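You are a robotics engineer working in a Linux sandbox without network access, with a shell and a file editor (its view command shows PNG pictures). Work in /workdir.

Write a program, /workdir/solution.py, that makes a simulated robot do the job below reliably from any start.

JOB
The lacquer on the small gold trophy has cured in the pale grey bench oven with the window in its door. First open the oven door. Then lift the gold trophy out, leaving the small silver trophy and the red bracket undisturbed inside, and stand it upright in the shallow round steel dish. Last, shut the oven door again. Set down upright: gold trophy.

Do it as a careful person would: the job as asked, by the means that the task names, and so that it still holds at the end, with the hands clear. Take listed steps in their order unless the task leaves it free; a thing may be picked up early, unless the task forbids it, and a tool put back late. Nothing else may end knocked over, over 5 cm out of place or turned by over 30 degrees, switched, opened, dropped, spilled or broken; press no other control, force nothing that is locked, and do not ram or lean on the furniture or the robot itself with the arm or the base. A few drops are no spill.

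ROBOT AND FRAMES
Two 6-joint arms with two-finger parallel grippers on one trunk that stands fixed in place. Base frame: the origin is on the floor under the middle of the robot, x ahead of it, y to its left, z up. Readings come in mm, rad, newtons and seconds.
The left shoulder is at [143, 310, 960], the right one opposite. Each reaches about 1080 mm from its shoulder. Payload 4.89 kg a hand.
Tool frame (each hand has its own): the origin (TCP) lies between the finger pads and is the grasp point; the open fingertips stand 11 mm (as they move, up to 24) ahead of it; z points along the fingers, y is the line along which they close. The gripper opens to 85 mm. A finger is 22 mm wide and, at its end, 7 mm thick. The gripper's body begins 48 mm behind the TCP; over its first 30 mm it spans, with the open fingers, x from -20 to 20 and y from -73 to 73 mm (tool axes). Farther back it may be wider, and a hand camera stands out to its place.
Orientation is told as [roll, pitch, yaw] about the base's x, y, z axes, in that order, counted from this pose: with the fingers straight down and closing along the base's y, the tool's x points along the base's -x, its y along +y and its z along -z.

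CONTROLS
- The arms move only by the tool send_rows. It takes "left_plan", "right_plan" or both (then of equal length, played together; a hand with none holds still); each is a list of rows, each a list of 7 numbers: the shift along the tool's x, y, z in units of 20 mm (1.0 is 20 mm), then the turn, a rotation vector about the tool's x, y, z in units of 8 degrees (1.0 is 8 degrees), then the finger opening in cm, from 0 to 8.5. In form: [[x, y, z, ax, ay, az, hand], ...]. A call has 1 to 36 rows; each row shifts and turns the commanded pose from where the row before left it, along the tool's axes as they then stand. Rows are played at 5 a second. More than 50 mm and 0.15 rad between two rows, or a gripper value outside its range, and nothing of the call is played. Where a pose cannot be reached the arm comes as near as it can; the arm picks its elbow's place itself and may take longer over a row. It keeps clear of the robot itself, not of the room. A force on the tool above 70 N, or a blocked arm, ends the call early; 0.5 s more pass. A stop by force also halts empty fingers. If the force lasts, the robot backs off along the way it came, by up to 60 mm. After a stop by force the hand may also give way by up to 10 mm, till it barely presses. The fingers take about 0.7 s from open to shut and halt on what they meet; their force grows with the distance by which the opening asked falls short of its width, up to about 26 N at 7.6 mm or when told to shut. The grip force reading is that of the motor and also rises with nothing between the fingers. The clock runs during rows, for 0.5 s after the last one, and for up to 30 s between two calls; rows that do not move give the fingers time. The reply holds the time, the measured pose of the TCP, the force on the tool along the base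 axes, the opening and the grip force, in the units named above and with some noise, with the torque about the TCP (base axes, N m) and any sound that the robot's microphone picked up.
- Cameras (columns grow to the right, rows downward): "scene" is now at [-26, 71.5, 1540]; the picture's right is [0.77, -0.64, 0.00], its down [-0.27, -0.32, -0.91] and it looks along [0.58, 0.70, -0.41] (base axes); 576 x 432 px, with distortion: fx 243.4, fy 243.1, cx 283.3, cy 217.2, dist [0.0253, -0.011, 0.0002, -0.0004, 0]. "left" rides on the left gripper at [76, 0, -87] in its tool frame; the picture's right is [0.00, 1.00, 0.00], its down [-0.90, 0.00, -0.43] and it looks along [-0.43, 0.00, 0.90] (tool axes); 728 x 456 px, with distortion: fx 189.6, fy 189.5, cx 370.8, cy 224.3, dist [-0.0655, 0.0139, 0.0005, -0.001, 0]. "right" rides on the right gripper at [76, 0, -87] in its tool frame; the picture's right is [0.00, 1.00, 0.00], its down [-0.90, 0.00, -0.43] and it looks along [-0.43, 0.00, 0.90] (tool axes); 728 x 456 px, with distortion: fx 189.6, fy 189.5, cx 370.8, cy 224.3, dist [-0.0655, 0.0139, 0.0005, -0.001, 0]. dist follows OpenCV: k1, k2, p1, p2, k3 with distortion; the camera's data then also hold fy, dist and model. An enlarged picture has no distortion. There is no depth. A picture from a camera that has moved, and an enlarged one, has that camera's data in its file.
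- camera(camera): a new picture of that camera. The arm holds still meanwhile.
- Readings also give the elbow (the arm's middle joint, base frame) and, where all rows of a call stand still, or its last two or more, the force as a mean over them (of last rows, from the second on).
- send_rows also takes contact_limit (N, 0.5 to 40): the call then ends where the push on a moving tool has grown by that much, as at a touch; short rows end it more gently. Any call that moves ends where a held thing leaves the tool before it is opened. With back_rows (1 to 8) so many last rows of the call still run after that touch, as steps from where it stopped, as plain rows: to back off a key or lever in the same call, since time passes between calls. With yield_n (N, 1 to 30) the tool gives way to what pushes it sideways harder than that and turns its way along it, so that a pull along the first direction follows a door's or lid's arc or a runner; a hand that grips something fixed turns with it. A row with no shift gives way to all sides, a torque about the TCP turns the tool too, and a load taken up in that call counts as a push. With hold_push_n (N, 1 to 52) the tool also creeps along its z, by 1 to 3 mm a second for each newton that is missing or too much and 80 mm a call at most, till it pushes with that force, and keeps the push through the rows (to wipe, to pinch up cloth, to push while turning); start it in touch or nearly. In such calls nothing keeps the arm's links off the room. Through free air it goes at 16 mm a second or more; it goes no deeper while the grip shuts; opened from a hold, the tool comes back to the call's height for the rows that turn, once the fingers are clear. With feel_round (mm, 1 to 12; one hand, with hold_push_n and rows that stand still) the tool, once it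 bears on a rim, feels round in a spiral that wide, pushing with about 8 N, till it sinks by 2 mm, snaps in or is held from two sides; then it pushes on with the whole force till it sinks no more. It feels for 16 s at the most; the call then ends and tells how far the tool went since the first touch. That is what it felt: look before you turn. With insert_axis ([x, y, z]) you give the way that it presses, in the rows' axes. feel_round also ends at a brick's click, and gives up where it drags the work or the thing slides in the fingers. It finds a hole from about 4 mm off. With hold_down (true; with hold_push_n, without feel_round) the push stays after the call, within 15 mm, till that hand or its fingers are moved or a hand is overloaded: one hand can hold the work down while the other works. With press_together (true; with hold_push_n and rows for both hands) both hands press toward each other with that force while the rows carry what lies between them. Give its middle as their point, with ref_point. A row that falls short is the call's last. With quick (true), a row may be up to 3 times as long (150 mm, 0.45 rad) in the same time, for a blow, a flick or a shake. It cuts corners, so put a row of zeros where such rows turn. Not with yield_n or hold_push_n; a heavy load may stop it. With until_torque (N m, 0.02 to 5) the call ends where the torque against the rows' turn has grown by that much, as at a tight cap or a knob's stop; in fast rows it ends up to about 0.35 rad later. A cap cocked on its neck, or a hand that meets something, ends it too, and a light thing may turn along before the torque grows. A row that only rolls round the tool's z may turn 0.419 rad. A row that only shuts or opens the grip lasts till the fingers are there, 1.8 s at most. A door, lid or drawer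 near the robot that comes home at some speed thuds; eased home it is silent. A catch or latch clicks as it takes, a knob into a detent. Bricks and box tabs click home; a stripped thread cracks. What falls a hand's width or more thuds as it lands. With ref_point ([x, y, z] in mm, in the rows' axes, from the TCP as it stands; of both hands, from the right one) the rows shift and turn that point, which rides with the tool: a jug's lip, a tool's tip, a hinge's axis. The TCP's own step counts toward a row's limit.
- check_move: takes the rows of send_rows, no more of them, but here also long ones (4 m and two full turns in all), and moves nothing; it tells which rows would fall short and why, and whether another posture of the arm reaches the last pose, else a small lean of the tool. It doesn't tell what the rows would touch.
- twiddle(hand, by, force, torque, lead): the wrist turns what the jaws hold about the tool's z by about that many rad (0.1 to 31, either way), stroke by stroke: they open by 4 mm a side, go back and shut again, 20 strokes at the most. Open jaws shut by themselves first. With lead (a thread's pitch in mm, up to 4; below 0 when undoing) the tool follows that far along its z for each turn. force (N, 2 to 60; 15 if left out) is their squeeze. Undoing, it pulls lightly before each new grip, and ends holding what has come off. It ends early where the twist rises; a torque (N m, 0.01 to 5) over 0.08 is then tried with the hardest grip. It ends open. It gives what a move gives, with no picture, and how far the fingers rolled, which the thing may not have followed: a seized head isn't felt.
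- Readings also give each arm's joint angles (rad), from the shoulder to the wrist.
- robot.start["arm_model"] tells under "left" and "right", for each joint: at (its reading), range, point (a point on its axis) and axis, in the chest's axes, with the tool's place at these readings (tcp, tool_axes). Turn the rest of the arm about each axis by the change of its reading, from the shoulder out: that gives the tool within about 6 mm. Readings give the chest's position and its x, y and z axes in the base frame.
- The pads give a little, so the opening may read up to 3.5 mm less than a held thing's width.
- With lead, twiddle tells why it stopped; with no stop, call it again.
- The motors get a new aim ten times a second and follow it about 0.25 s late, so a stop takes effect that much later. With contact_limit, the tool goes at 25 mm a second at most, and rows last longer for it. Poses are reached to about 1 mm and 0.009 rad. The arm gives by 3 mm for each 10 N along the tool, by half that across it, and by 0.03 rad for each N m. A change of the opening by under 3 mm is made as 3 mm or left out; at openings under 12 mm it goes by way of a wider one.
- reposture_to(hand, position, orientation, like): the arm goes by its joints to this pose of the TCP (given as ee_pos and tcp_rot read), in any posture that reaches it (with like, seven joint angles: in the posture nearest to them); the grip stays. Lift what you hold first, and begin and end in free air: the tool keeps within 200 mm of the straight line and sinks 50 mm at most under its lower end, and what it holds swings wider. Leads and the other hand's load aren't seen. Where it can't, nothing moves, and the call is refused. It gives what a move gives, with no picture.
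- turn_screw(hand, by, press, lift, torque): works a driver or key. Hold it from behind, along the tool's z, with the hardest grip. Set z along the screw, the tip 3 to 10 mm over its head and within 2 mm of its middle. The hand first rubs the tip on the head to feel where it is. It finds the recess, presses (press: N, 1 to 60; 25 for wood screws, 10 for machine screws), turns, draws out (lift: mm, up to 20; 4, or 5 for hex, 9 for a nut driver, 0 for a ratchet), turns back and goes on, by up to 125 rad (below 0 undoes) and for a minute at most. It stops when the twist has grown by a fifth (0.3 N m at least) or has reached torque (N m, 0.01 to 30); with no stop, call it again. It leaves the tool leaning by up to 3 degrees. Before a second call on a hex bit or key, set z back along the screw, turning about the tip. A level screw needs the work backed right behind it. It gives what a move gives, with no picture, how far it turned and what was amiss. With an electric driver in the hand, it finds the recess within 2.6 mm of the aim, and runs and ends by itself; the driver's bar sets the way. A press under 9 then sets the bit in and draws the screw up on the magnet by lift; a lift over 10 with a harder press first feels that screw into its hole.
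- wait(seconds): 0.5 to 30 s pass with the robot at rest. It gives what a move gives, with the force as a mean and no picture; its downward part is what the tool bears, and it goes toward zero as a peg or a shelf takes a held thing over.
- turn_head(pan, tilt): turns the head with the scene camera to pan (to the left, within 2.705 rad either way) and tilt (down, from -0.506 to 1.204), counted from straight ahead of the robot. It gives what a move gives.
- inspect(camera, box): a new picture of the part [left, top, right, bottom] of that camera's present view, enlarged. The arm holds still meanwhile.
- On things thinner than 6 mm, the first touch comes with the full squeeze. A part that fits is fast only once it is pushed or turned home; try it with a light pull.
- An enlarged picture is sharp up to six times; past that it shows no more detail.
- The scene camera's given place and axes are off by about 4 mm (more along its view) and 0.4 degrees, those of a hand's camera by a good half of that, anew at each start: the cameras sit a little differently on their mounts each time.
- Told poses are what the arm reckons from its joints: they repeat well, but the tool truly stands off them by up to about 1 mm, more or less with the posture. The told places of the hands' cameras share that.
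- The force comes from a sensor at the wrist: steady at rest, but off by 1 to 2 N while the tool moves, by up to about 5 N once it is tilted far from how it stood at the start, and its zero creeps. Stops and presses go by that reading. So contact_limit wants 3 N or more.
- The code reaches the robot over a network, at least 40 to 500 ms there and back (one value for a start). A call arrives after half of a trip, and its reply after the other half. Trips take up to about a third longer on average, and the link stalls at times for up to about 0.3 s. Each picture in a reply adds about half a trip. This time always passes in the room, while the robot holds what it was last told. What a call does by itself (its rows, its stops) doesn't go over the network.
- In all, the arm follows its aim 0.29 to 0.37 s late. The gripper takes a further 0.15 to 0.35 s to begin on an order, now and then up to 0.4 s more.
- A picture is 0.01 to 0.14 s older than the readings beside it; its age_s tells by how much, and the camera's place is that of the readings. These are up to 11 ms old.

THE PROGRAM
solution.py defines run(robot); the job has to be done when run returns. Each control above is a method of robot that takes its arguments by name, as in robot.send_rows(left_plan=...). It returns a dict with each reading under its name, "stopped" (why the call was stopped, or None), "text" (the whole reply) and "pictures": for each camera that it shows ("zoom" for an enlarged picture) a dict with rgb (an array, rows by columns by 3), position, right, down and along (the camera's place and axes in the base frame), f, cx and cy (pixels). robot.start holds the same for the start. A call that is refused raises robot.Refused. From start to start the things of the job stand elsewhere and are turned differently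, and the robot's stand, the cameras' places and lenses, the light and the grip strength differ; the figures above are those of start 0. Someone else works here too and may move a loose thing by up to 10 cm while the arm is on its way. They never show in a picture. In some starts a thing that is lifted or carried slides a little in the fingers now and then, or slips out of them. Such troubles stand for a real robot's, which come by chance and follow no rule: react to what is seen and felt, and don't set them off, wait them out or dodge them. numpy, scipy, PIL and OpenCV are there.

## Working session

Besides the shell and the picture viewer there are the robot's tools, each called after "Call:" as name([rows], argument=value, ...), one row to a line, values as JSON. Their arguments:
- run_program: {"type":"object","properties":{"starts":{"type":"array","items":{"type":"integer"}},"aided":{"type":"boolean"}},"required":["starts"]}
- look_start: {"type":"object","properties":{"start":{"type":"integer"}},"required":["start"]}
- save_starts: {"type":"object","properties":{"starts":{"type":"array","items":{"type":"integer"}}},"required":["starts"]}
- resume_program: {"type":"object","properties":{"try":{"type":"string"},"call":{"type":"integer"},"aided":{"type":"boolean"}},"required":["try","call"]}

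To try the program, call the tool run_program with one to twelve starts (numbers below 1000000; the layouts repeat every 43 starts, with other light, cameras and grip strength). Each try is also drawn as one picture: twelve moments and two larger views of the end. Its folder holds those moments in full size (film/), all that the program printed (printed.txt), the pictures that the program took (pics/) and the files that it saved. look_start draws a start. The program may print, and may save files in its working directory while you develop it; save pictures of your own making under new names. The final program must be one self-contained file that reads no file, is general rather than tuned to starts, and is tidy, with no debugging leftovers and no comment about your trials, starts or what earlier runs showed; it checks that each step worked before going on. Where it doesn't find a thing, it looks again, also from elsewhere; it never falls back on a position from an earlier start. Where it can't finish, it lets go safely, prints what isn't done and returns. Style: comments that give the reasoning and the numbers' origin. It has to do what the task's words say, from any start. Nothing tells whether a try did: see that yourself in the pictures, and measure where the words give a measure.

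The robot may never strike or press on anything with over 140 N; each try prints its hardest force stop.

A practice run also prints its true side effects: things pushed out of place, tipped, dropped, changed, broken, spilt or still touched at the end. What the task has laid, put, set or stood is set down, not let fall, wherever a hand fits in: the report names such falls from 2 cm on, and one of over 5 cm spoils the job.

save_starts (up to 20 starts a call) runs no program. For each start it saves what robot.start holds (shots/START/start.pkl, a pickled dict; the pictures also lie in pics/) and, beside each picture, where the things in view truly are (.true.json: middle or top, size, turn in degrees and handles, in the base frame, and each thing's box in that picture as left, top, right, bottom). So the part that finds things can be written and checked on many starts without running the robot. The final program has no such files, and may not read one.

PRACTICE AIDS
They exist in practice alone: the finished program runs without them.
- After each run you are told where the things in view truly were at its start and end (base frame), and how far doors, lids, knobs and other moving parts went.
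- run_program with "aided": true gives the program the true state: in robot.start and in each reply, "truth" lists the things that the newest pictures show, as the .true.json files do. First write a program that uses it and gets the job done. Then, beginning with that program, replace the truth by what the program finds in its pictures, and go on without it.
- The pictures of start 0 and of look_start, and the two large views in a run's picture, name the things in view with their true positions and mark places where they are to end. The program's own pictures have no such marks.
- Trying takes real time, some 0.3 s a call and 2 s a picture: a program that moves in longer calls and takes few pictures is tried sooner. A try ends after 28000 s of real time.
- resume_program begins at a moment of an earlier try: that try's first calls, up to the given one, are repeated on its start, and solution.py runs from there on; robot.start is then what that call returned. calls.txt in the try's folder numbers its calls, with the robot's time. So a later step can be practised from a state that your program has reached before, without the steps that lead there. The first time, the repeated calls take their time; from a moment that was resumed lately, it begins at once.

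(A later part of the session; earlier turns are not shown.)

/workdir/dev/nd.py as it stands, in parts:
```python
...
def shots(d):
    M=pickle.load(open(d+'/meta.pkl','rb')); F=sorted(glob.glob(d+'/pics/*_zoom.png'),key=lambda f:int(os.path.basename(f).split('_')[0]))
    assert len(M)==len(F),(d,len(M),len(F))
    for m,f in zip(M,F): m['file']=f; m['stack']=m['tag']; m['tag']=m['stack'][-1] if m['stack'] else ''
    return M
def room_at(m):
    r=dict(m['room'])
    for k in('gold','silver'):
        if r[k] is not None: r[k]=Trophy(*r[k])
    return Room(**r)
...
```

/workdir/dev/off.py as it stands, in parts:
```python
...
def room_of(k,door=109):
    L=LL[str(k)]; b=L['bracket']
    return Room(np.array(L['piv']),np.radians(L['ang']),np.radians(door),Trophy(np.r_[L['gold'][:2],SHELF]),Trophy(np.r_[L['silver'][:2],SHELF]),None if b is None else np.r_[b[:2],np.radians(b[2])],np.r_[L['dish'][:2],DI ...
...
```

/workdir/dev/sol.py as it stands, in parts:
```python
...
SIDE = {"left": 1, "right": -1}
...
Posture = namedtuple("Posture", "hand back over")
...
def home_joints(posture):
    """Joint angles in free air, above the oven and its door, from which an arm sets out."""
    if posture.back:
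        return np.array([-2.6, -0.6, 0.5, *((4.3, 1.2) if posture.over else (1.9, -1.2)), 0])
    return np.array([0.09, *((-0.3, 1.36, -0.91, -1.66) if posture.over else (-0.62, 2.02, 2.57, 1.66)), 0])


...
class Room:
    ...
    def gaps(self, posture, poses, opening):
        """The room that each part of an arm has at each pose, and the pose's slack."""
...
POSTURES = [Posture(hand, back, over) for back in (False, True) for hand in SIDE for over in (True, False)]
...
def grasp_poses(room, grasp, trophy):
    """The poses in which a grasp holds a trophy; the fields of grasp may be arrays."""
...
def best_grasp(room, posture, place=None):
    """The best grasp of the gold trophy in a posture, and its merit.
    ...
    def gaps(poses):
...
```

```bash
cd /workdir; cat dev/src/5_body.py; cat dev/s8.py; cat dev/s5.py; cat dev/nd.py; cat dev/off.py
```

```text
# ---------------------------------------------------------------------------
# Driving the arms
# ---------------------------------------------------------------------------

class Arm:
    """One arm.  Rows are steps from the pose last commanded, so that is kept here."""

    def __init__(self, body, hand):
        self.body, self.hand = body, hand
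        self.posture = Posture(hand, False, False)  # as it stands at the start, fingers down
        self.opening = 85.0
        self.taken = self.hold = None  # the grasp as the fingers closed, and as it is now while they have the trophy
        self.position, self.axes = self.measured()
        self.heading = (0.0, np.pi / 2)  # about the yaw and pitch last commanded
        self.adrift = True  # the commanded pose is known only as well as the arm reached it

    def reading(self, name):
        return self.body.reply[f"{self.hand}_{name}"]

    def measured(self):
        return np.array(self.reading("ee_pos"), float), axes_from_orientation(self.reading("tcp_rot"))

    def joints(self):
        return np.delete(self.reading("joint angles"), 2)  # the third of the seven never moves

    def width(self):
        return float(np.clip(self.reading("gripper_width"), 0, 85))

    def pose(self):
        return poses_of(self.posture, self.position[None], self.axes[None], self.heading)[0]

    def follow(self, path, contact_limit=None):
        """Go through these poses, a row each where that is allowed.  False if the arm was stopped."""
        options = {"contact_limit": contact_limit} if contact_limit else {}
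        steps, position, axes = [], self.position, self.axes
        for goal, goal_axes in zip(path, tool_axes(self.posture, path)):
            turn = Rotation.from_matrix(axes.T @ goal_axes).as_rotvec()
            parts = 1 + int(max(np.linalg.norm(goal[:3] - position) / 45, np.linalg.norm(turn) / 0.14))
            shift = (goal[:3] - position) / parts
            for _ in range(parts):
                row = [*(shift @ axes / 20), *(np.degrees(turn) / parts / 8), self.opening / 10]
                position, axes = position + shift, axes @ Rotation.from_rotvec(turn / parts).as_matrix()
                steps.append((row, position, axes, goal[3:5]))
        for first in range(0, len(steps), 36):
            rows, positions, axes, headings = zip(*steps[first:first + 36])
            reply = self.body.call("send_rows", **{f"{self.hand}_plan": list(rows)}, **options)
            if reply["stopped"] or "out of reach" in reply["text"]:
                self.position, self.axes = self.measured()  # the robot goes on from where it stopped
                self.heading = headings[np.abs(axes - self.axes).sum((1, 2)).argmin()]
                self.adrift = True
                return False
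            self.position, self.axes, self.heading = positions[-1], axes[-1], headings[-1]
        return True

    def grip(self, opening):
        """Drive the fingers to an opening; returns the width at which they stand."""
        self.opening = float(opening)
        self.follow(np.tile(self.pose(), (3, 1)))
        return self.width()

    def lifting_force(self):
        """The upward force on the tool at rest.  Its zero wanders, so only changes count."""
        self.body.call("wait", seconds=0.5)
        return self.reading("force")[2]

    def reposture(self, joints):
        position, axes, _ = forward(self.hand, joints)
        self.body.call("reposture_to", hand=self.hand, position=position.tolist(),
                       orientation=orientation_from_axes(axes).tolist(), like=np.insert(joints, 2, 0).tolist())
        self.position, self.axes, self.heading, self.adrift = position, axes, (0.0, 0.0), False
        if np.abs(self.joints() - joints).max() > 0.2:
            raise Trouble(f"the {self.hand} arm did not take the posture asked")

    def change_posture(self, posture):
        """From its home pose in one posture to that in another.

        The arm stands upright, swings round by the outside, away from the head,
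        flips its wrist up there, and leans over again.
        """
        def upright(posture):
            front = Posture(self.hand, False, posture.over != posture.back)  # the same sense of the wrist
            return np.r_[home_joints(posture)[0], 0.0, 0.5, home_joints(front)[3:]]

        stages = [home_joints(self.posture), upright(self.posture), upright(posture), home_joints(posture)]
        for start, goal, steps in zip(stages, stages[1:], (2, 5, 2)):  # an odd number skips the straight wrist
            for joints in np.linspace(start, goal, steps + 1)[1:]:
                self.reposture(joints)
        self.posture = posture


class Body:
    """The robot with its newest readings."""

    def __init__(self, robot):
        self.robot, self.reply = robot, robot.start
        self.arms = {hand: Arm(self, hand) for hand in SIDE}
        self.cameras = {name: Camera(picture) for name, picture in robot.start["pictures"].items()}
        self.camera_turns = {hand: arm.axes.T @ self.cameras[hand].axes for hand, arm in self.arms.items()}
        self.clicks = 0  # heard so far

    def call(self, control, **arguments):
        try:
            reply = getattr(self.robot, control)(**arguments)
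        except self.robot.Refused as refusal:
            raise Trouble(f"{control} was refused: {refusal}") from refusal
        self.reply = {**self.reply, **reply}  # a picture's reply has no readings
        self.clicks += "click" in reply["text"]
        return reply

    def turn_head(self, pan, tilt):
        self.call("turn_head", pan=float(np.clip(pan, -2.7, 2.7)), tilt=float(np.clip(tilt, -0.5, 1.2)))
        self.cameras["scene"] = Camera(self.call("camera", camera="scene")["pictures"]["scene"])

    def box_round(self, name, points):
        """The part of a camera's picture that shows these points; the head turns to them if need be."""
        if name in self.arms:
            position, axes = self.arms[name].measured()
            self.cameras[name].position = position + axes @ CAMERA_PLACE
            self.cameras[name].axes = axes @ self.camera_turns[name]
        elif not self.cameras[name].shows(points):
            x, y, z = points.mean(0) - self.cameras[name].position
            self.turn_head(np.arctan2(y, x), np.arctan2(-z, np.hypot(x, y)))
        return self.cameras[name].box_round(points)


class Worker:
    """The robot in its room: it moves along planned paths and takes pictures."""

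    def __init__(self, robot):
        self.body = Body(robot)
        self.arms = self.body.arms
        self.room = Room(np.zeros(3), 0.0)  # the base frame, until the oven is found
        self.mounts = {name: np.zeros(6) for name in MOUNT_ERRORS}

    # -- moving --------------------------------------------------------------

    def now(self):
        """The room with the arms as they stand."""
        return replace(self.room, parked={hand: arm.joints() for hand, arm in self.arms.items()})

    def at_home(self):
        """The room as it will be when each arm in turn finds the other parked."""
        parked = {hand: home_joints(arm.posture._replace(back=False)) for hand, arm in self.arms.items()}
        return replace(self.room, parked=parked)

    def gaps(self, arm):
        room = self.now()
        if arm.hold:
            return carry_gaps(room, arm.hold)
        if room.clearance(arm.posture, arm.pose()[None], arm.width())[0] < -4:
            room.gold = None  # a guess of its place that lies within the hand must not hold the hand fast
        return partial(room.gaps, arm.posture, opening=arm.width())

    def follow(self, arm, path, contact_limit=None):
        """As Arm.follow, and it notices if the trophy has slipped out."""
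        arrived = arm.follow(path, contact_limit)
        if arm.hold and (arm.width() if arrived else arm.grip(0)) < LEAST_GRIP:
            # Until it is seen again, keep clear of it as if it stood right below.
            x, y, _ = self.room.to_oven(arm.position)
            self.room.gold, arm.hold = Trophy(np.array([x, y, SHELF if x > 50 and y > -330 else 0])), None
            raise Trouble("the gold trophy slipped out of the fingers")
        return arrived

    def drive(self, arm, path):
        """Follow a path; where there is little room, stop at the first touch.  False if stopped."""
        narrow = np.convolve(self.gaps(arm)(path).min(1) < 7, np.ones(5))[3:-2] > 0
        return all(self.follow(arm, poses, 9 if careful else None) for poses, careful in stretches(path, narrow))

    def go(self, arm, goal, hint=None, until=0):
        """Move toward a pose, till the TCP is within until of it.  Returns the rest of the way, a hint for later."""
        for _ in range(3):
            if lengths(goal - arm.pose()) < 1:
                return None
            path = find_path(self.gaps(arm), arm.pose(), goal, hint)
            if path is None:
                raise Trouble(f"there is no free way for the {arm.hand} arm")
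            stop = max(np.flatnonzero(np.linalg.norm(path[:, :3] - goal[:3], axis=1) >= until), default=0)
            if stop == 0 or self.drive(arm, path[:stop + 1]):
                return path[stop:]
            hint = None
        raise Trouble(f"the {arm.hand} arm was stopped again and again")

    def park(self, arm):
        """Bring an arm home, leaning forward, where it is out of the other's way."""
        self.go(arm, home_pose(arm.posture))
        if arm.posture.back:
            arm.change_posture(Posture(arm.hand, False, False))
        if arm.adrift:
            arm.reposture(home_joints(arm.posture))

    def park_both(self):
        for arm in sorted(self.arms.values(), key=lambda arm: arm.position[2]):  # the one at work first
            self.park(arm)

    def take(self, posture):
        """The arm for this posture, ready in it, with the other arm parked."""
        self.park(self.arms[OTHER[posture.hand]])
        arm = self.arms[posture.hand]
        if arm.posture != posture:
            self.go(arm, home_pose(arm.posture))
            arm.change_posture(posture)
        return arm

    def raise_arms(self):
        """From the start pose straight up and in, then tip the hands toward the bench."""
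        for arm in self.arms.values():
            home = home_pose(arm.posture)
            start = np.r_[arm.position, 0, np.pi / 2, 0]
            above = np.r_[home[:3] + (-50, 0, 10), start[3:]]
            if not arm.follow(np.r_[straight(start, above, 30)[1:], straight(above, home, 30)[1:]]):
                raise Trouble(f"the {arm.hand} arm could not be raised")
            arm.reposture(home_joints(arm.posture))

    # -- looking -------------------------------------------------------------

    def enlarge(self, camera, box):
        picture = self.body.call("inspect", camera=camera, box=box)["pictures"]["zoom"]
        return View(camera, picture, self.mounts[camera], self.room)

    def behind_arms(self, view):
        screens = np.vstack([robot_balls(hand, arm.joints(), arm.width()) for hand, arm in self.arms.items()])
        margin = 10 if view.name == "scene" else 3  # a hand's camera knows well where its own fingers are
        return view.behind(np.c_[self.room.to_oven(screens[:, :3]), screens[:, 3] + margin])

    def look(self, camera, points):
        """An enlarged view of these points of the oven's frame, which knows what the arms and the oven hide."""
        view = self.behind_arms(self.enlarge(camera, self.body.box_round(camera, self.room.to_base(points))))
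        view.mind_oven()
        return view

    def move_eye(self, hands, eye, target, roll):
        """Bring the camera of the first of these hands that has room for it near eye.  Returns that hand, or None."""
        for hand in hands:
            posture = self.arms[hand].posture._replace(back=False)
            pose = lookout(self.at_home(), posture, np.array(eye), np.array(target), roll, self.arms[hand].width())
            if pose is not None:
                with suppress(Trouble):  # one view the fewer is no reason to give up
                    self.go(self.take(posture), pose)
                    return hand
        return None

    def look_round(self, points, offsets):
        """Views of these points from the head, and by a hand from each of these offsets from their middle."""
        self.park_both()
        views, middle = [self.look("scene", points)], points.mean(0)
        hands = sorted(SIDE, key=lambda hand: np.linalg.norm(self.room.to_base(middle) - arm_base(hand)))
        for offset in offsets:
            hand = self.move_eye(hands, middle + offset, middle, 0.0)
            if hand:
                views.append(self.look(hand, points))
        return views
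from nd import *
import sol,inspect
C=pickle.load(open('/tmp/holds.pkl','rb')); E=[]
pick=sys.argv[2:] 
for d,m,m2,taken,dw in C[int(sys.argv[1])::2] if not pick else [c for c in C if any(c[0].endswith(p) for p in pick)]:
    h=m['camera']; room=room_at(m); V=[view(m,room),view(m2,room)]; P,A=m['tool'][h]; pose=poses_of(taken.posture,P[None],A[None],(0,0.6))[0]
    tm=room.to_oven(m2['truth']['gold']['centre']); extra=(-dw,) if len(inspect.signature(fit_hold).parameters)>5 else ()
    q,p=fit_hold(V,room,taken,pose,0.6 if room.gold.stands else 1.5,*extra)
    (foot,),(ax,)=in_hand(q); e=np.linalg.norm(room.to_oven(P+A@(foot+52*ax))-tm); E.append(e)
    if pick or e>5.5 or p<0.23: print(d[-11:],m['n'],'p%3.0f r%4.0f h%3.0f s%2.0f dw%4.1f'%(*np.degrees(taken[2:4]),*taken[4:6],dw),'-> dp%3.0f dr%3.0f dh%3.0f ds%3.0f'%(*np.degrees(np.subtract(q[2:4],taken[2:4])),*np.subtract(q[4:6],taken[4:6])),'err %.0f plain %.2f'%(e,p),'true mid in tool',(A.T@(room.to_base(tm)-P)).round(),'tilt',m2['truth']['gold'].get('tilt'),flush=True)
print('mean %.2f'%np.mean(E),np.percentile(E,[50,90]))
import re,glob
for d in sorted(glob.glob('/workdir/runs/0[34]*')):
    try: L=open(d+'/log.txt').read().split('\n')
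    except: continue
    out=[]; state=None; plan=''
    for i,l in enumerate(L):
        if 'PLAN' in l:
            m=re.search(r'p *(-?\d+) r *(-?\d+) h *(\d+) s *(-?\d+)',l)
            plan='p%s h%s s%s'%(m[1],m[3],m[4]) if m else ''
        if re.match(r'>+ (carry|put_down)',l) and state is None:
            ws=[re.search(r' w (\S+)',x) for x in L[max(0,i-14):i] if ' send ' in x]
            ws=[float(w[1]) for w in ws]; state=[ws[-1]] if ws else None
        if state is not None:
            if 'CHAOS' in l: state.append('C')
            m=re.search(r' send .* w (\S+)',l)
            if m:
                w=float(m[1]); last=[x for x in state if x!='C'][-1]
                if abs(w-last)>0.6: state.append(w)
            if re.match(r'>+ release',l) or re.match(r'< put_down',l): out.append('%s %s'%(plan,'>'.join(map(str,state)))); state=None
    if out: print(d[-11:].replace('_start','/'),' | '.join(out))
# pictures of runs made with the full job (031 on)
import os; os.environ['OMP_NUM_THREADS']=os.environ['OPENBLAS_NUM_THREADS']='1'
from vz import *
def shots(d):
    M=pickle.load(open(d+'/meta.pkl','rb')); F=sorted(glob.glob(d+'/pics/*_zoom.png'),key=lambda f:int(os.path.basename(f).split('_')[0]))
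    assert len(M)==len(F),(d,len(M),len(F))
    for m,f in zip(M,F): m['file']=f; m['stack']=m['tag']; m['tag']=m['stack'][-1] if m['stack'] else ''
    return M
def room_at(m):
    r=dict(m['room'])
    for k in('gold','silver'):
        if r[k] is not None: r[k]=Trophy(*r[k])
    return Room(**r)
def view(m,room=None,mounts=None,oven=True):
    m=dict(m); m['pic']=pic(m['file']); return view_of(m,mounts or m['mounts'],room or room_at(m),oven)
def runs(*pats): return [d for p in pats for d in sorted(glob.glob('/workdir/runs/'+p)) if os.path.exists(d+'/meta.pkl')]
import sys,json,time,os; sys.path.insert(0,'/workdir/dev')
os.environ['OMP_NUM_THREADS']=os.environ['OPENBLAS_NUM_THREADS']='1'
from sol import *
np.set_printoptions(precision=2,suppress=True,linewidth=170)
LL=json.load(open('/workdir/dev/layouts.json'))
def room_of(k,door=109):
    L=LL[str(k)]; b=L['bracket']
    return Room(np.array(L['piv']),np.radians(L['ang']),np.radians(door),Trophy(np.r_[L['gold'][:2],SHELF]),Trophy(np.r_[L['silver'][:2],SHELF]),None if b is None else np.r_[b[:2],np.radians(b[2])],np.r_[L['dish'][:2],DISH_FLOOR])
def nm(p): return p.hand[0].upper()+' B'[p.back]+'uo'[p.over]
def gs(g): return '%s y%3.0f p%3.0f r%4.0f h%3.0f s%2.0f w%2.0f'%(nm(g.posture),*np.degrees(g[1:4]),*g[4:])
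```

```bash
cd /workdir; cat dev/s4.py; cat dev/sol.py | head -5; cd dev; ulimit -v 1400000; python3 s4.py 049_start1035 check_hold 8
```

```text
from nd import *
d='/workdir/runs/'+sys.argv[1]; M=[m for m in shots(d) if m['tag'] in sys.argv[2].split(',')][:int(sys.argv[3])]
ims=[]
for m in M:
    v=view(m); ims.append(show(v)); print(m['n'],m['camera'],m['truth'].get('gold'))
sheet(ims,int(sys.argv[4]) if len(sys.argv)>4 else 2,500)
"""Open the bench oven, stand the gold trophy in the steel dish, shut the oven.

The oven is narrow and its back lies near the end of the arms' reach, so no
fixed way of reaching in will do.  The program therefore

81 right {'name': 'trophy', 'centre': [769.0, 117.0, 949.0], 'size': [43.0, 43.0, 104.0], 'yaw': 25.0, 'tilt': 88, 'foot_top_z': [925.0, 973.0]}
82 scene {'name': 'trophy', 'centre': [769.0, 117.0, 949.0], 'size': [43.0, 43.0, 104.0], 'yaw': 25.0, 'tilt': 88, 'foot_top_z': [925.0, 973.0]}
85 right {'name': 'trophy', 'centre': [745.0, -251.0, 957.0], 'size': [43.0, 43.0, 104.0], 'yaw': -51.0, 'tilt': 24, 'foot_top_z': [901.0, 1014.0]}
86 scene {'name': 'trophy', 'centre': [745.0, -251.0, 957.0], 'size': [43.0, 43.0, 104.0], 'yaw': -51.0, 'tilt': 24, 'foot_top_z': [900.0, 1013.0]}
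88 right {'name': 'trophy', 'centre': [745.0, -398.0, 955.0], 'size': [43.0, 43.0, 104.0], 'yaw': -66.0, 'tilt': 25, 'foot_top_z': [899.0, 1011.0]}
89 scene {'name': 'trophy', 'centre': [745.0, -398.0, 955.0], 'size': [43.0, 43.0, 104.0], 'yaw': -66.0, 'tilt': 25, 'foot_top_z': [899.0, 1011.0]}
95 right {'name': 'trophy', 'centre': [746.0, -399.0, 955.0], 'size': [43.0, 43.0, 104.0], 'yaw': -65.0, 'tilt': 25, 'foot_top_z': [898.0, 1011.0]}
96 scene {'name': 'trophy', 'centre': [746.0, -399.0, 955.0], 'size': [43.0, 43.0, 104.0], 'yaw': -65.0, 'tilt': 25, 'foot_top_z': [898.0, 1011.0]}
```

View /workdir/dev/v.png

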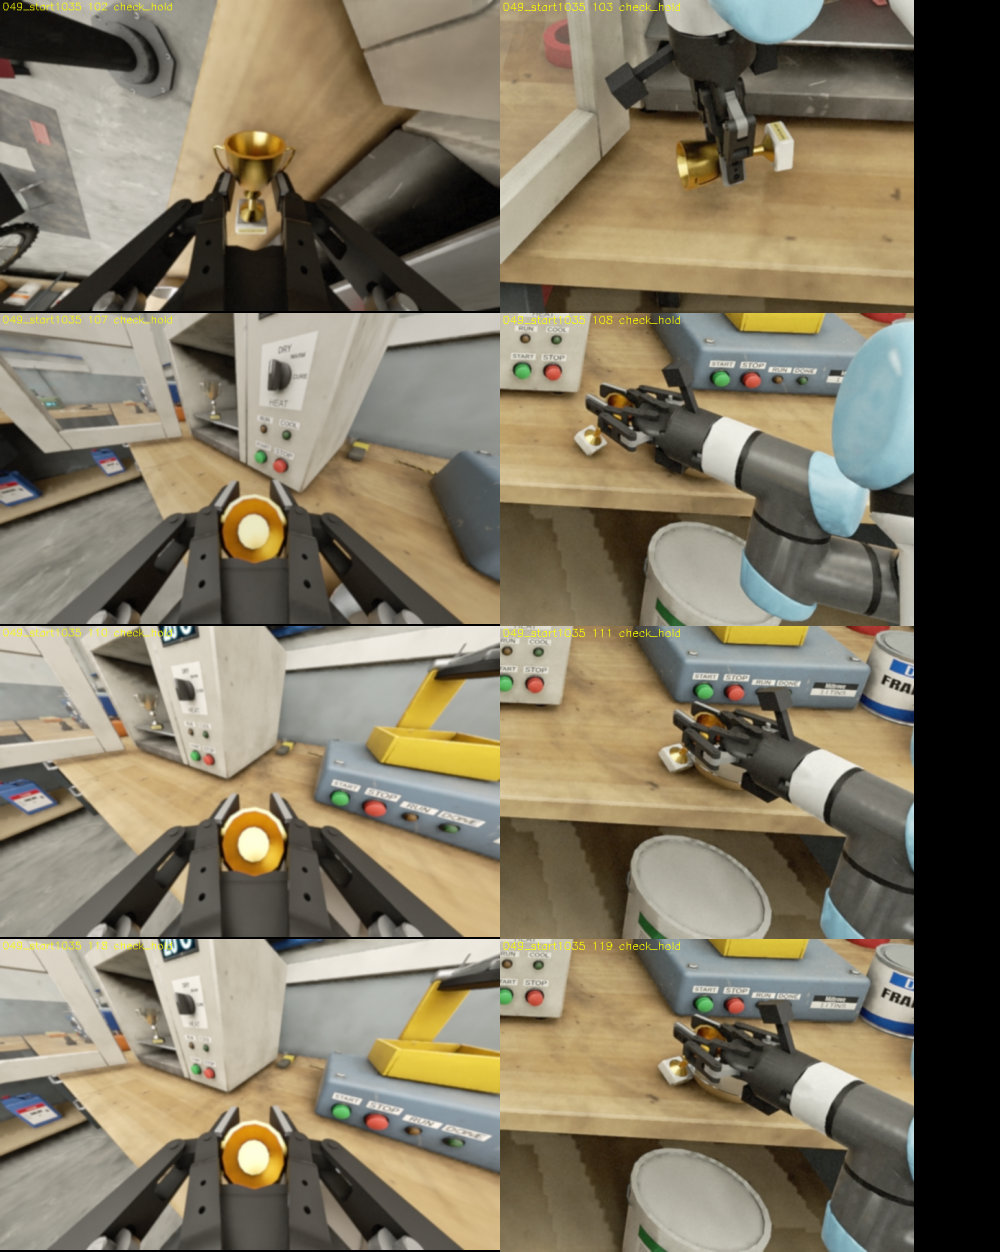

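```bash
cd /workdir; sed -n '/^OPTION/,$p' runs/049_start1041/log.txt | cut -c1-200 | sed -n 1,62p | grep -v fit_trophy; ls runs/049_start1041/film; sed -n 45,60p runs/049_start1041/calls.txt | cut -c1-200
```

```text
OPTION L u y 32 p 24 r  -0 h 87 s 8 w75
    find_path ends [78.2 14.7] [131  98] n28 room 14.7 1.3s
    find_path ends [ 9.  18.4] [ 65 173] n57 room 9.0 2.7s
    plan_fetch PLAN L u y 32 p 24 r  -0 h 87 s 8 w75 [ -51.4 -587.2    4. ] 12.2s
> pick_up
  #41 136s l send n3  [-404.7   11.4  468.6] F [1.6, 0.2, 1.4] w 75.2  
    find_path ends [78.2 14.7] [131  98] n28 room 14.7 1.4s
  #42 141s l send n14  [-105.6 -150.9  266.6] F [1.4, 0.5, 1.6] w 75.2  
>> check_others
  #43 look left [199, 72, 441, 223]
>> check_gold
  #44 look left [235, 46, 533, 233]
<< check_gold cpu 0s None gold [ 136.7 -101.9   96. ] true mid [ 136.3 -103.   148.2]
    find_path ends [50.1 14.7] [137  98] n15 room 14.7 1.0s
  #45 144s l send n5  [  11.2 -154.   209.3] F [1.5, -0.7, 1.7] w 75.2  
>> check_gold
  #46 look left [103, 0, 664, 351]
<< check_gold cpu 0s None gold [ 136.3 -102.3   96. ] true mid [ 136.3 -103.   148.2]
    find_path ends [39.9 15.1] [137 137] n11 room 15.1 1.0s
  #47 148s l send n4  [  69.9 -132.4  186.5] F [1.2, -0.4, 1.1] w 75.2  
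>> check_gold
  #48 look left [0, 0, 728, 456]
<< check_gold cpu 0s None gold [ 136.3 -102.4   96. ] true mid [ 136.3 -103.   148.2]
    find_path ends [24.2 15.1] [137 137] n8 room 15.1 0.9s
  #49 151s l send n7  [ 129.8 -104.7  185.1] F [1.0, -0.5, 1.1] w 75.2  
  #50 154s l send n3  [ 129.3 -105.2  185.7] F [1.7, -0.8, 1.0] w 44.0  
  #51 156s l send n4 cl9 [ 128.8 -104.8  195.2] F [1.3, -0.6, -2.3] w 44.0  
> put_down
>> carry
    find_path ends [ 9.  18.4] [154 173] n59 room 9.0 2.5s
  #52 162s l send n36  [  98.9 -135.3  219.6] F [2.4, -0.7, 11.2] w 0.0 STOP stopped in row 14 (left hand): the held thing left the tool; the commanded pose is now the measured one 
  #53 163s l send n3  [  98.9 -135.3  219.6] F [2.3, -0.8, 11.6] w 0.0  
<< carry TROUBLE the gold trophy slipped out of the fingers
< put_down TROUBLE the gold trophy slipped out of the fingers
> survey
    find_path ends [ 6.4 36.1] [  0 144] n17 room 6.4 1.1s
  #54 166s l send n2 cl9 [  86.3 -131.7  223.9] F [1.9, -0.5, 0.9] w 0.0 STOP stopped in row 2 (left hand): the held thing left the tool; the commanded pose is now the measured one 
    find_path ends [10.8 36.1] [  0 144] n16 room 10.8 0.9s
  #55 172s l send n23  [-115.7 -247.   233.5] F [1.9, 0.3, 1.4] w 0.0  
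  #56 look left [97, 0, 728, 395]
  #57 look left [202, 0, 582, 238]
    find_path ends [36.1 35.2] [144  44] n18 room 35.2 0.4s
  #58 180s l send n32  [-192.3  -38.9  282.9] F [1.3, -0.1, 1.8] w 0.0  
  #59 look left [75, 0, 508, 271]
  #60 look left [222, 22, 529, 214]
    find_path ends [35.2 78.2] [ 44 131] n15 room 35.2 0.2s
  #61 185s l send n14  [-404.3   11.7  471. ] F [1.2, -0.2, 1.3] w 0.0  
  #62 186s l repo n0  [-404.4   11.7  470.2] F [1.5, 0.4, 1.4] w 0.0  
    find_path ends [78.2 78. ] [131   3] n18 room 56.5 0.1s
  #63 190s r send n17  [ -85.1 -364.2  271.1] F [-1.6, -0.8, 0.3] w 85.1  
  #64 look right [26, 0, 728, 439]
  #65 look right [184, 0, 538, 221]
    find_path ends [78.  35.2] [  3 144] n17 room 35.2 0.2s
  #66 198s r send n31  [-162.1 -147.2  279.3] F [-1.5, -0.6, 0.7] w 85.1  
  #67 look right [0, 0, 728, 456]
00_0s.png
01_16s.png
02_38s.png
03_71s.png
04_93s.png
05_110s.png
06_144s.png
07_162s.png
08_198s.png
09_231s.png
10_289s.png
11_340s.png
45 144.4 s send_rows
46 144.6 s inspect
47 147.6 s send_rows
48 147.7 s inspect
49 151.3 s send_rows
50 153.9 s send_rows
51 155.5 s send_rows
52 162.0 s send_rows
53 163.4 s send_rows
54 165.8 s send_rows
55 172.1 s send_rows
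56 172.3 s inspect
57 172.5 s inspect
58 180.3 s send_rows
59 180.4 s inspect
60 180.7 s inspect
```

View /workdir/runs/049_start1041/film/07_162s.png

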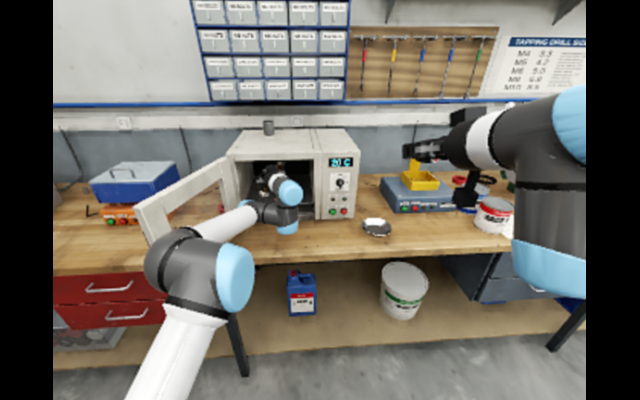

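```bash
cd /workdir; grep -h -B1 -A4 "held thing left" runs/0[3-4]*/log.txt | grep -e "held thing" | cut -c1-120 | head -60
```

```text
  #48 136s r send n9  [ -53.9 -276.8  184.2] F [2.9, 1.3, 4.3] w 26.8 STOP stopped in row 9 (right hand): the held thing
  #60 202s r send n8  [-123.2 -414.   162.1] F [0.1, 1.6, -0.1] w 4.3 STOP stopped in row 8 (right hand): the held thing
  #50 169s r send n29  [ -93.6 -406.7  159.9] F [2.7, -0.8, -0.2] w 17.2 STOP stopped in row 23 (right hand): the held t
  #48 144s r send n20  [ -84.6 -366.   150.2] F [-3.1, -2.0, 3.0] w 19.2 STOP stopped in row 20 (right hand): the held t
  #85 220s r send n13  [ -79.9 -274.5  127.6] F [-2.6, -2.5, 3.2] w 0.0 STOP stopped in row 1 (right hand): the held thi
  #79 244s r send n15  [ -90.5 -304.3  110.5] F [0.0, 0.5, 1.0] w 0.0 STOP stopped in row 7 (right hand): the held thing
  #109 321s r send n15  [ -87.6 -509.2  132.7] F [-0.2, 0.4, 0.7] w 12.9 STOP stopped in row 15 (right hand): the held t
  #82 247s r send n9  [ -73.8 -200.3   61.1] F [-0.9, 0.0, 0.6] w 0.0 STOP stopped in row 9 (right hand): the held thing
  #112 324s r send n36  [ -93.4 -337.3  110.9] F [-1.2, -1.2, 2.2] w 23.6 STOP stopped in row 36 (right hand): the held 
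  #60 190s r send n14  [ 222.3 -104.9  216.7] F [-3.9, -0.6, 5.5] w 0.0 STOP stopped in row 7 (right hand): the held thi
  #77 340s r send n36  [ -85.3 -440.2   96.9] F [1.6, -0.6, 1.0] w 0.0 STOP stopped in row 34 (right hand): the held thi
  #219 756s l send n6  [ -78.1 -382.5   61.7] F [-0.4, 0.4, 9.4] w 0.0 STOP stopped in row 5 (left hand): the held thing
  #221 760s l send n25  [-113.7 -342.4  104.5] F [0.0, -0.3, 0.1] w 0.0 STOP stopped in row 3 (left hand): the held thin
  #251 850s l send n12  [-104.3 -360.9   70.8] F [-0.4, 0.5, -0.1] w 0.0 STOP stopped in row 4 (left hand): the held thi
  #52 157s r send n22  [  44. -145.  223.] F [-3.0, 0.3, -1.4] w 0.0 STOP stopped in row 7 (right hand): the held thing 
  #88 258s r send n36  [ -75.7 -339.7  133.6] F [-3.1, -1.3, -1.3] w 16.7 STOP stopped in row 24 (right hand): the held 
  #130 320s r send n36  [ -93.2 -201.7   83.2] F [1.3, -0.3, 0.7] w 0.5 STOP stopped in row 13 (right hand): the held th
  #53 181s r send n35  [ -72.6 -267.1  143.7] F [2.7, 1.8, 2.0] w 13.6 STOP stopped in row 25 (right hand): the held thi
  #52 162s l send n36  [  98.9 -135.3  219.6] F [2.4, -0.7, 11.2] w 0.0 STOP stopped in row 14 (left hand): the held thi
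  #54 166s l send n2 cl9 [  86.3 -131.7  223.9] F [1.9, -0.5, 0.9] w 0.0 STOP stopped in row 2 (left hand): the held thi
```

```bash
cd /workdir/dev; cat build.py; cat > t1.py <<'E'
from nd import *
d='/workdir/runs/049_start1034'; m=[m for m in shots(d) if m['tag']=='find_dish'][-1]
room=room_at(m); room.parked={h:home_joints(Posture(h,False,False)) for h in SIDE}
T=room_of(2); T.parked=room.parked
print(room.origin,np.degrees(room.yaw),room.gold,room.bracket,np.degrees(room.door)); print(T.origin,np.degrees(T.yaw),T.gold,T.bracket)
for R in (room,T):
  for p in POSTURES:
    g,w=max((best_grasp(R,p) for _ in range(3)),key=lambda x:x[1])
    G=R.gaps(p,grasp_poses(R,g,R.gold),g.opening)[0]; k=np.argsort(G)[:5]
    print(gs(g),'%.1f'%w,k,G[k])
E
ulimit -v 1400000; time python3 t1.py; grep -e OPTION -e PLAN -e "find_path" ../runs/034_start2/log.txt | sed -n 8,30p
```

```text
import glob,sys
src=''.join(open(f).read() for f in sorted(glob.glob('/workdir/dev/src/*.py')))
open('/workdir/dev/sol.py','w').write(src)
if len(sys.argv)>1:
    extra=''.join(open('/workdir/dev/'+f).read() for f in sys.argv[1:] if f!='final')
    open('/workdir/solution.py','w').write(src+extra)
    find_path ends [79.1 83. ] [146   3] n16 room 76.2 0.1s
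    find_path ends [83. 35.] [  3 144] n17 room 35.0 0.1s
    find_path ends [35.  79.1] [144 146] n19 room 35.0 0.1s
OPTION L o y 41 p -7 r  10 h 75 s28 w74
    find_path ends [68.5  0.8] [131  96] n133 room 0.8 0.6s
    find_path ends [2.7 9.3] [114  78] n60 room 2.7 0.3s
OPTION RBu y 35 p 18 r-176 h 31 s31 w62
    find_path ends [110.1   2.8] [147 152] n66 room 2.8 8.8s
    find_path ends [8.9 9. ] [170  82] n40 room 8.9 2.3s
    plan_fetch PLAN RBu y 35 p 18 r-176 h 31 s31 w62 [  60. -290.   96.] 35.9s
    find_path ends [110.1   2.8] [147 152] n65 room 2.8 1.7s
    find_path ends [28.6  2.8] [148 152] n38 room 2.8 1.2s
    find_path ends [18.9  2.8] [148 152] n30 room 2.8 1.1s
    find_path ends [14.5 -2. ] [148 145] n22 room -2.0 0.9s
    find_path ends [7.9 9.3] [45 79] n41 room 7.9 1.3s
    find_path ends [15.5  9.2] [51 78] n21 room 9.2 0.9s
    find_path ends [ 12.  110.1] [  1 147] n35 room 12.0 1.3s
    find_path ends [ 30.3 110.1] [148 147] n29 room 30.3 0.1s
    find_path ends [79.1 36.1] [146 144] n17 room 36.1 0.1s
    find_path ends [36.1 35.3] [144  98] n18 room 35.3 0.5s
    find_path ends [35.3 79.1] [ 98 146] n12 room 35.3 0.1s
    find_path ends [79.1 76.6] [146   3] n16 room 76.6 0.1s
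    find_path ends [76.6 35.2] [  3 144] n18 room 35.2 0.1sTraceback (most recent call last):
  File "/workdir/dev/t1.py", line 4, in <module>
    T=room_of(2); T.parked=room.parked
      ^^^^^^^
NameError: name 'room_of' is not defined. Did you mean: 'room_at'?

real	0m0.354s
user	0m0.313s
sys	0m0.040s
```

```bash
cd /workdir/dev; sed -i '1a from off import room_of,gs,nm' t1.py; ulimit -v 1400000; time python3 t1.py
```

```text
[752.68 259.25 899.45] 0.008206277524263209 Trophy(foot=array([238.83, -62.88,  96.  ]), axis=array([0., 0., 1.])) [ 99.19 -85.98   2.79] 108.98743771195451
[753. 260. 900.] 0.0 Trophy(foot=array([237., -63.,  96.]), axis=array([0., 0., 1.])) [ 98.   -85.     2.79]
L o y 41 p -8 r   7 h 76 s31 w68 -38.9 [89 67 43 90 91] [-1.41 -1.4  -1.01 -0.91 -0.38]
L u y 53 p 25 r 180 h 44 s18 w40 -70.9 [ 70  67 140  98  91] [-7.11 -7.06 -6.72 -6.44 -6.39]
R o y 26 p-22 r  -7 h 72 s31 w40 -348.8 [145  97  66  67  65] [-42.72 -42.64 -42.46 -37.78 -34.31]
R u y 23 p 20 r 174 h 25 s31 w49 -284.7 [ 97 145  98  96  45] [-33.99 -33.87 -33.73 -11.63 -11.45]
LBo y 50 p -6 r  12 h 62 s31 w85 -311.8 [ 87 148  67  85  68] [-37.57 -37.37 -37.01 -25.43 -24.9 ]
LBu y 49 p  3 r 179 h 73 s30 w68 -307.8 [148  87  67  85  68] [-37.45 -37.43 -36.3  -25.32 -25.  ]
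RBo y 32 p-22 r  -3 h 91 s31 w85 -303.6 [145  67  68  66  43] [-36.77 -36.62 -26.74 -23.95 -19.8 ]
RBu y 33 p 17 r-175 h 25 s31 w47 -48.4 [145  61  41  43  45] [-2.52 -2.52 -2.17 -1.36 -0.91]
L o y 41 p -6 r  11 h 73 s31 w68 -31.8 [67 89 90 43 91] [-0.29 -0.17  0.33  0.38  0.88]
L u y 54 p 24 r  17 h 51 s14 w40 -67.3 [74 98 67 91 90] [-6.22 -6.06 -5.81 -5.67 -5.57]
R o y 25 p-22 r   1 h 76 s31 w72 -333.5 [145  97  66  67  98] [-40.76 -40.65 -40.44 -36.44 -33.05]
R u y 23 p 20 r  -4 h 25 s31 w48 -269.1 [145  97  98  50  51] [-31.96 -31.8  -31.66 -20.95 -20.3 ]
LBo y 50 p -5 r  -4 h 59 s30 w74 -304.1 [ 87 148  67  85  68] [-37.02 -36.71 -36.43 -24.99 -23.8 ]
LBu y 49 p  3 r  -0 h 78 s31 w53 -301.4 [ 87 148  67  85  66] [-36.53 -36.46 -35.97 -24.75 -24.14]
RBo y 32 p-22 r   4 h 94 s31 w40 -284.5 [145  67  68  66  61] [-34.21 -34.16 -25.58 -21.41 -16.7 ]
RBu y 33 p 18 r-176 h 28 s31 w57 -25.0 [145  41  45  61  43] [0.78 0.79 1.16 1.47 2.45]
real	0m25.898s
user	0m24.985s
sys	0m0.895s
```

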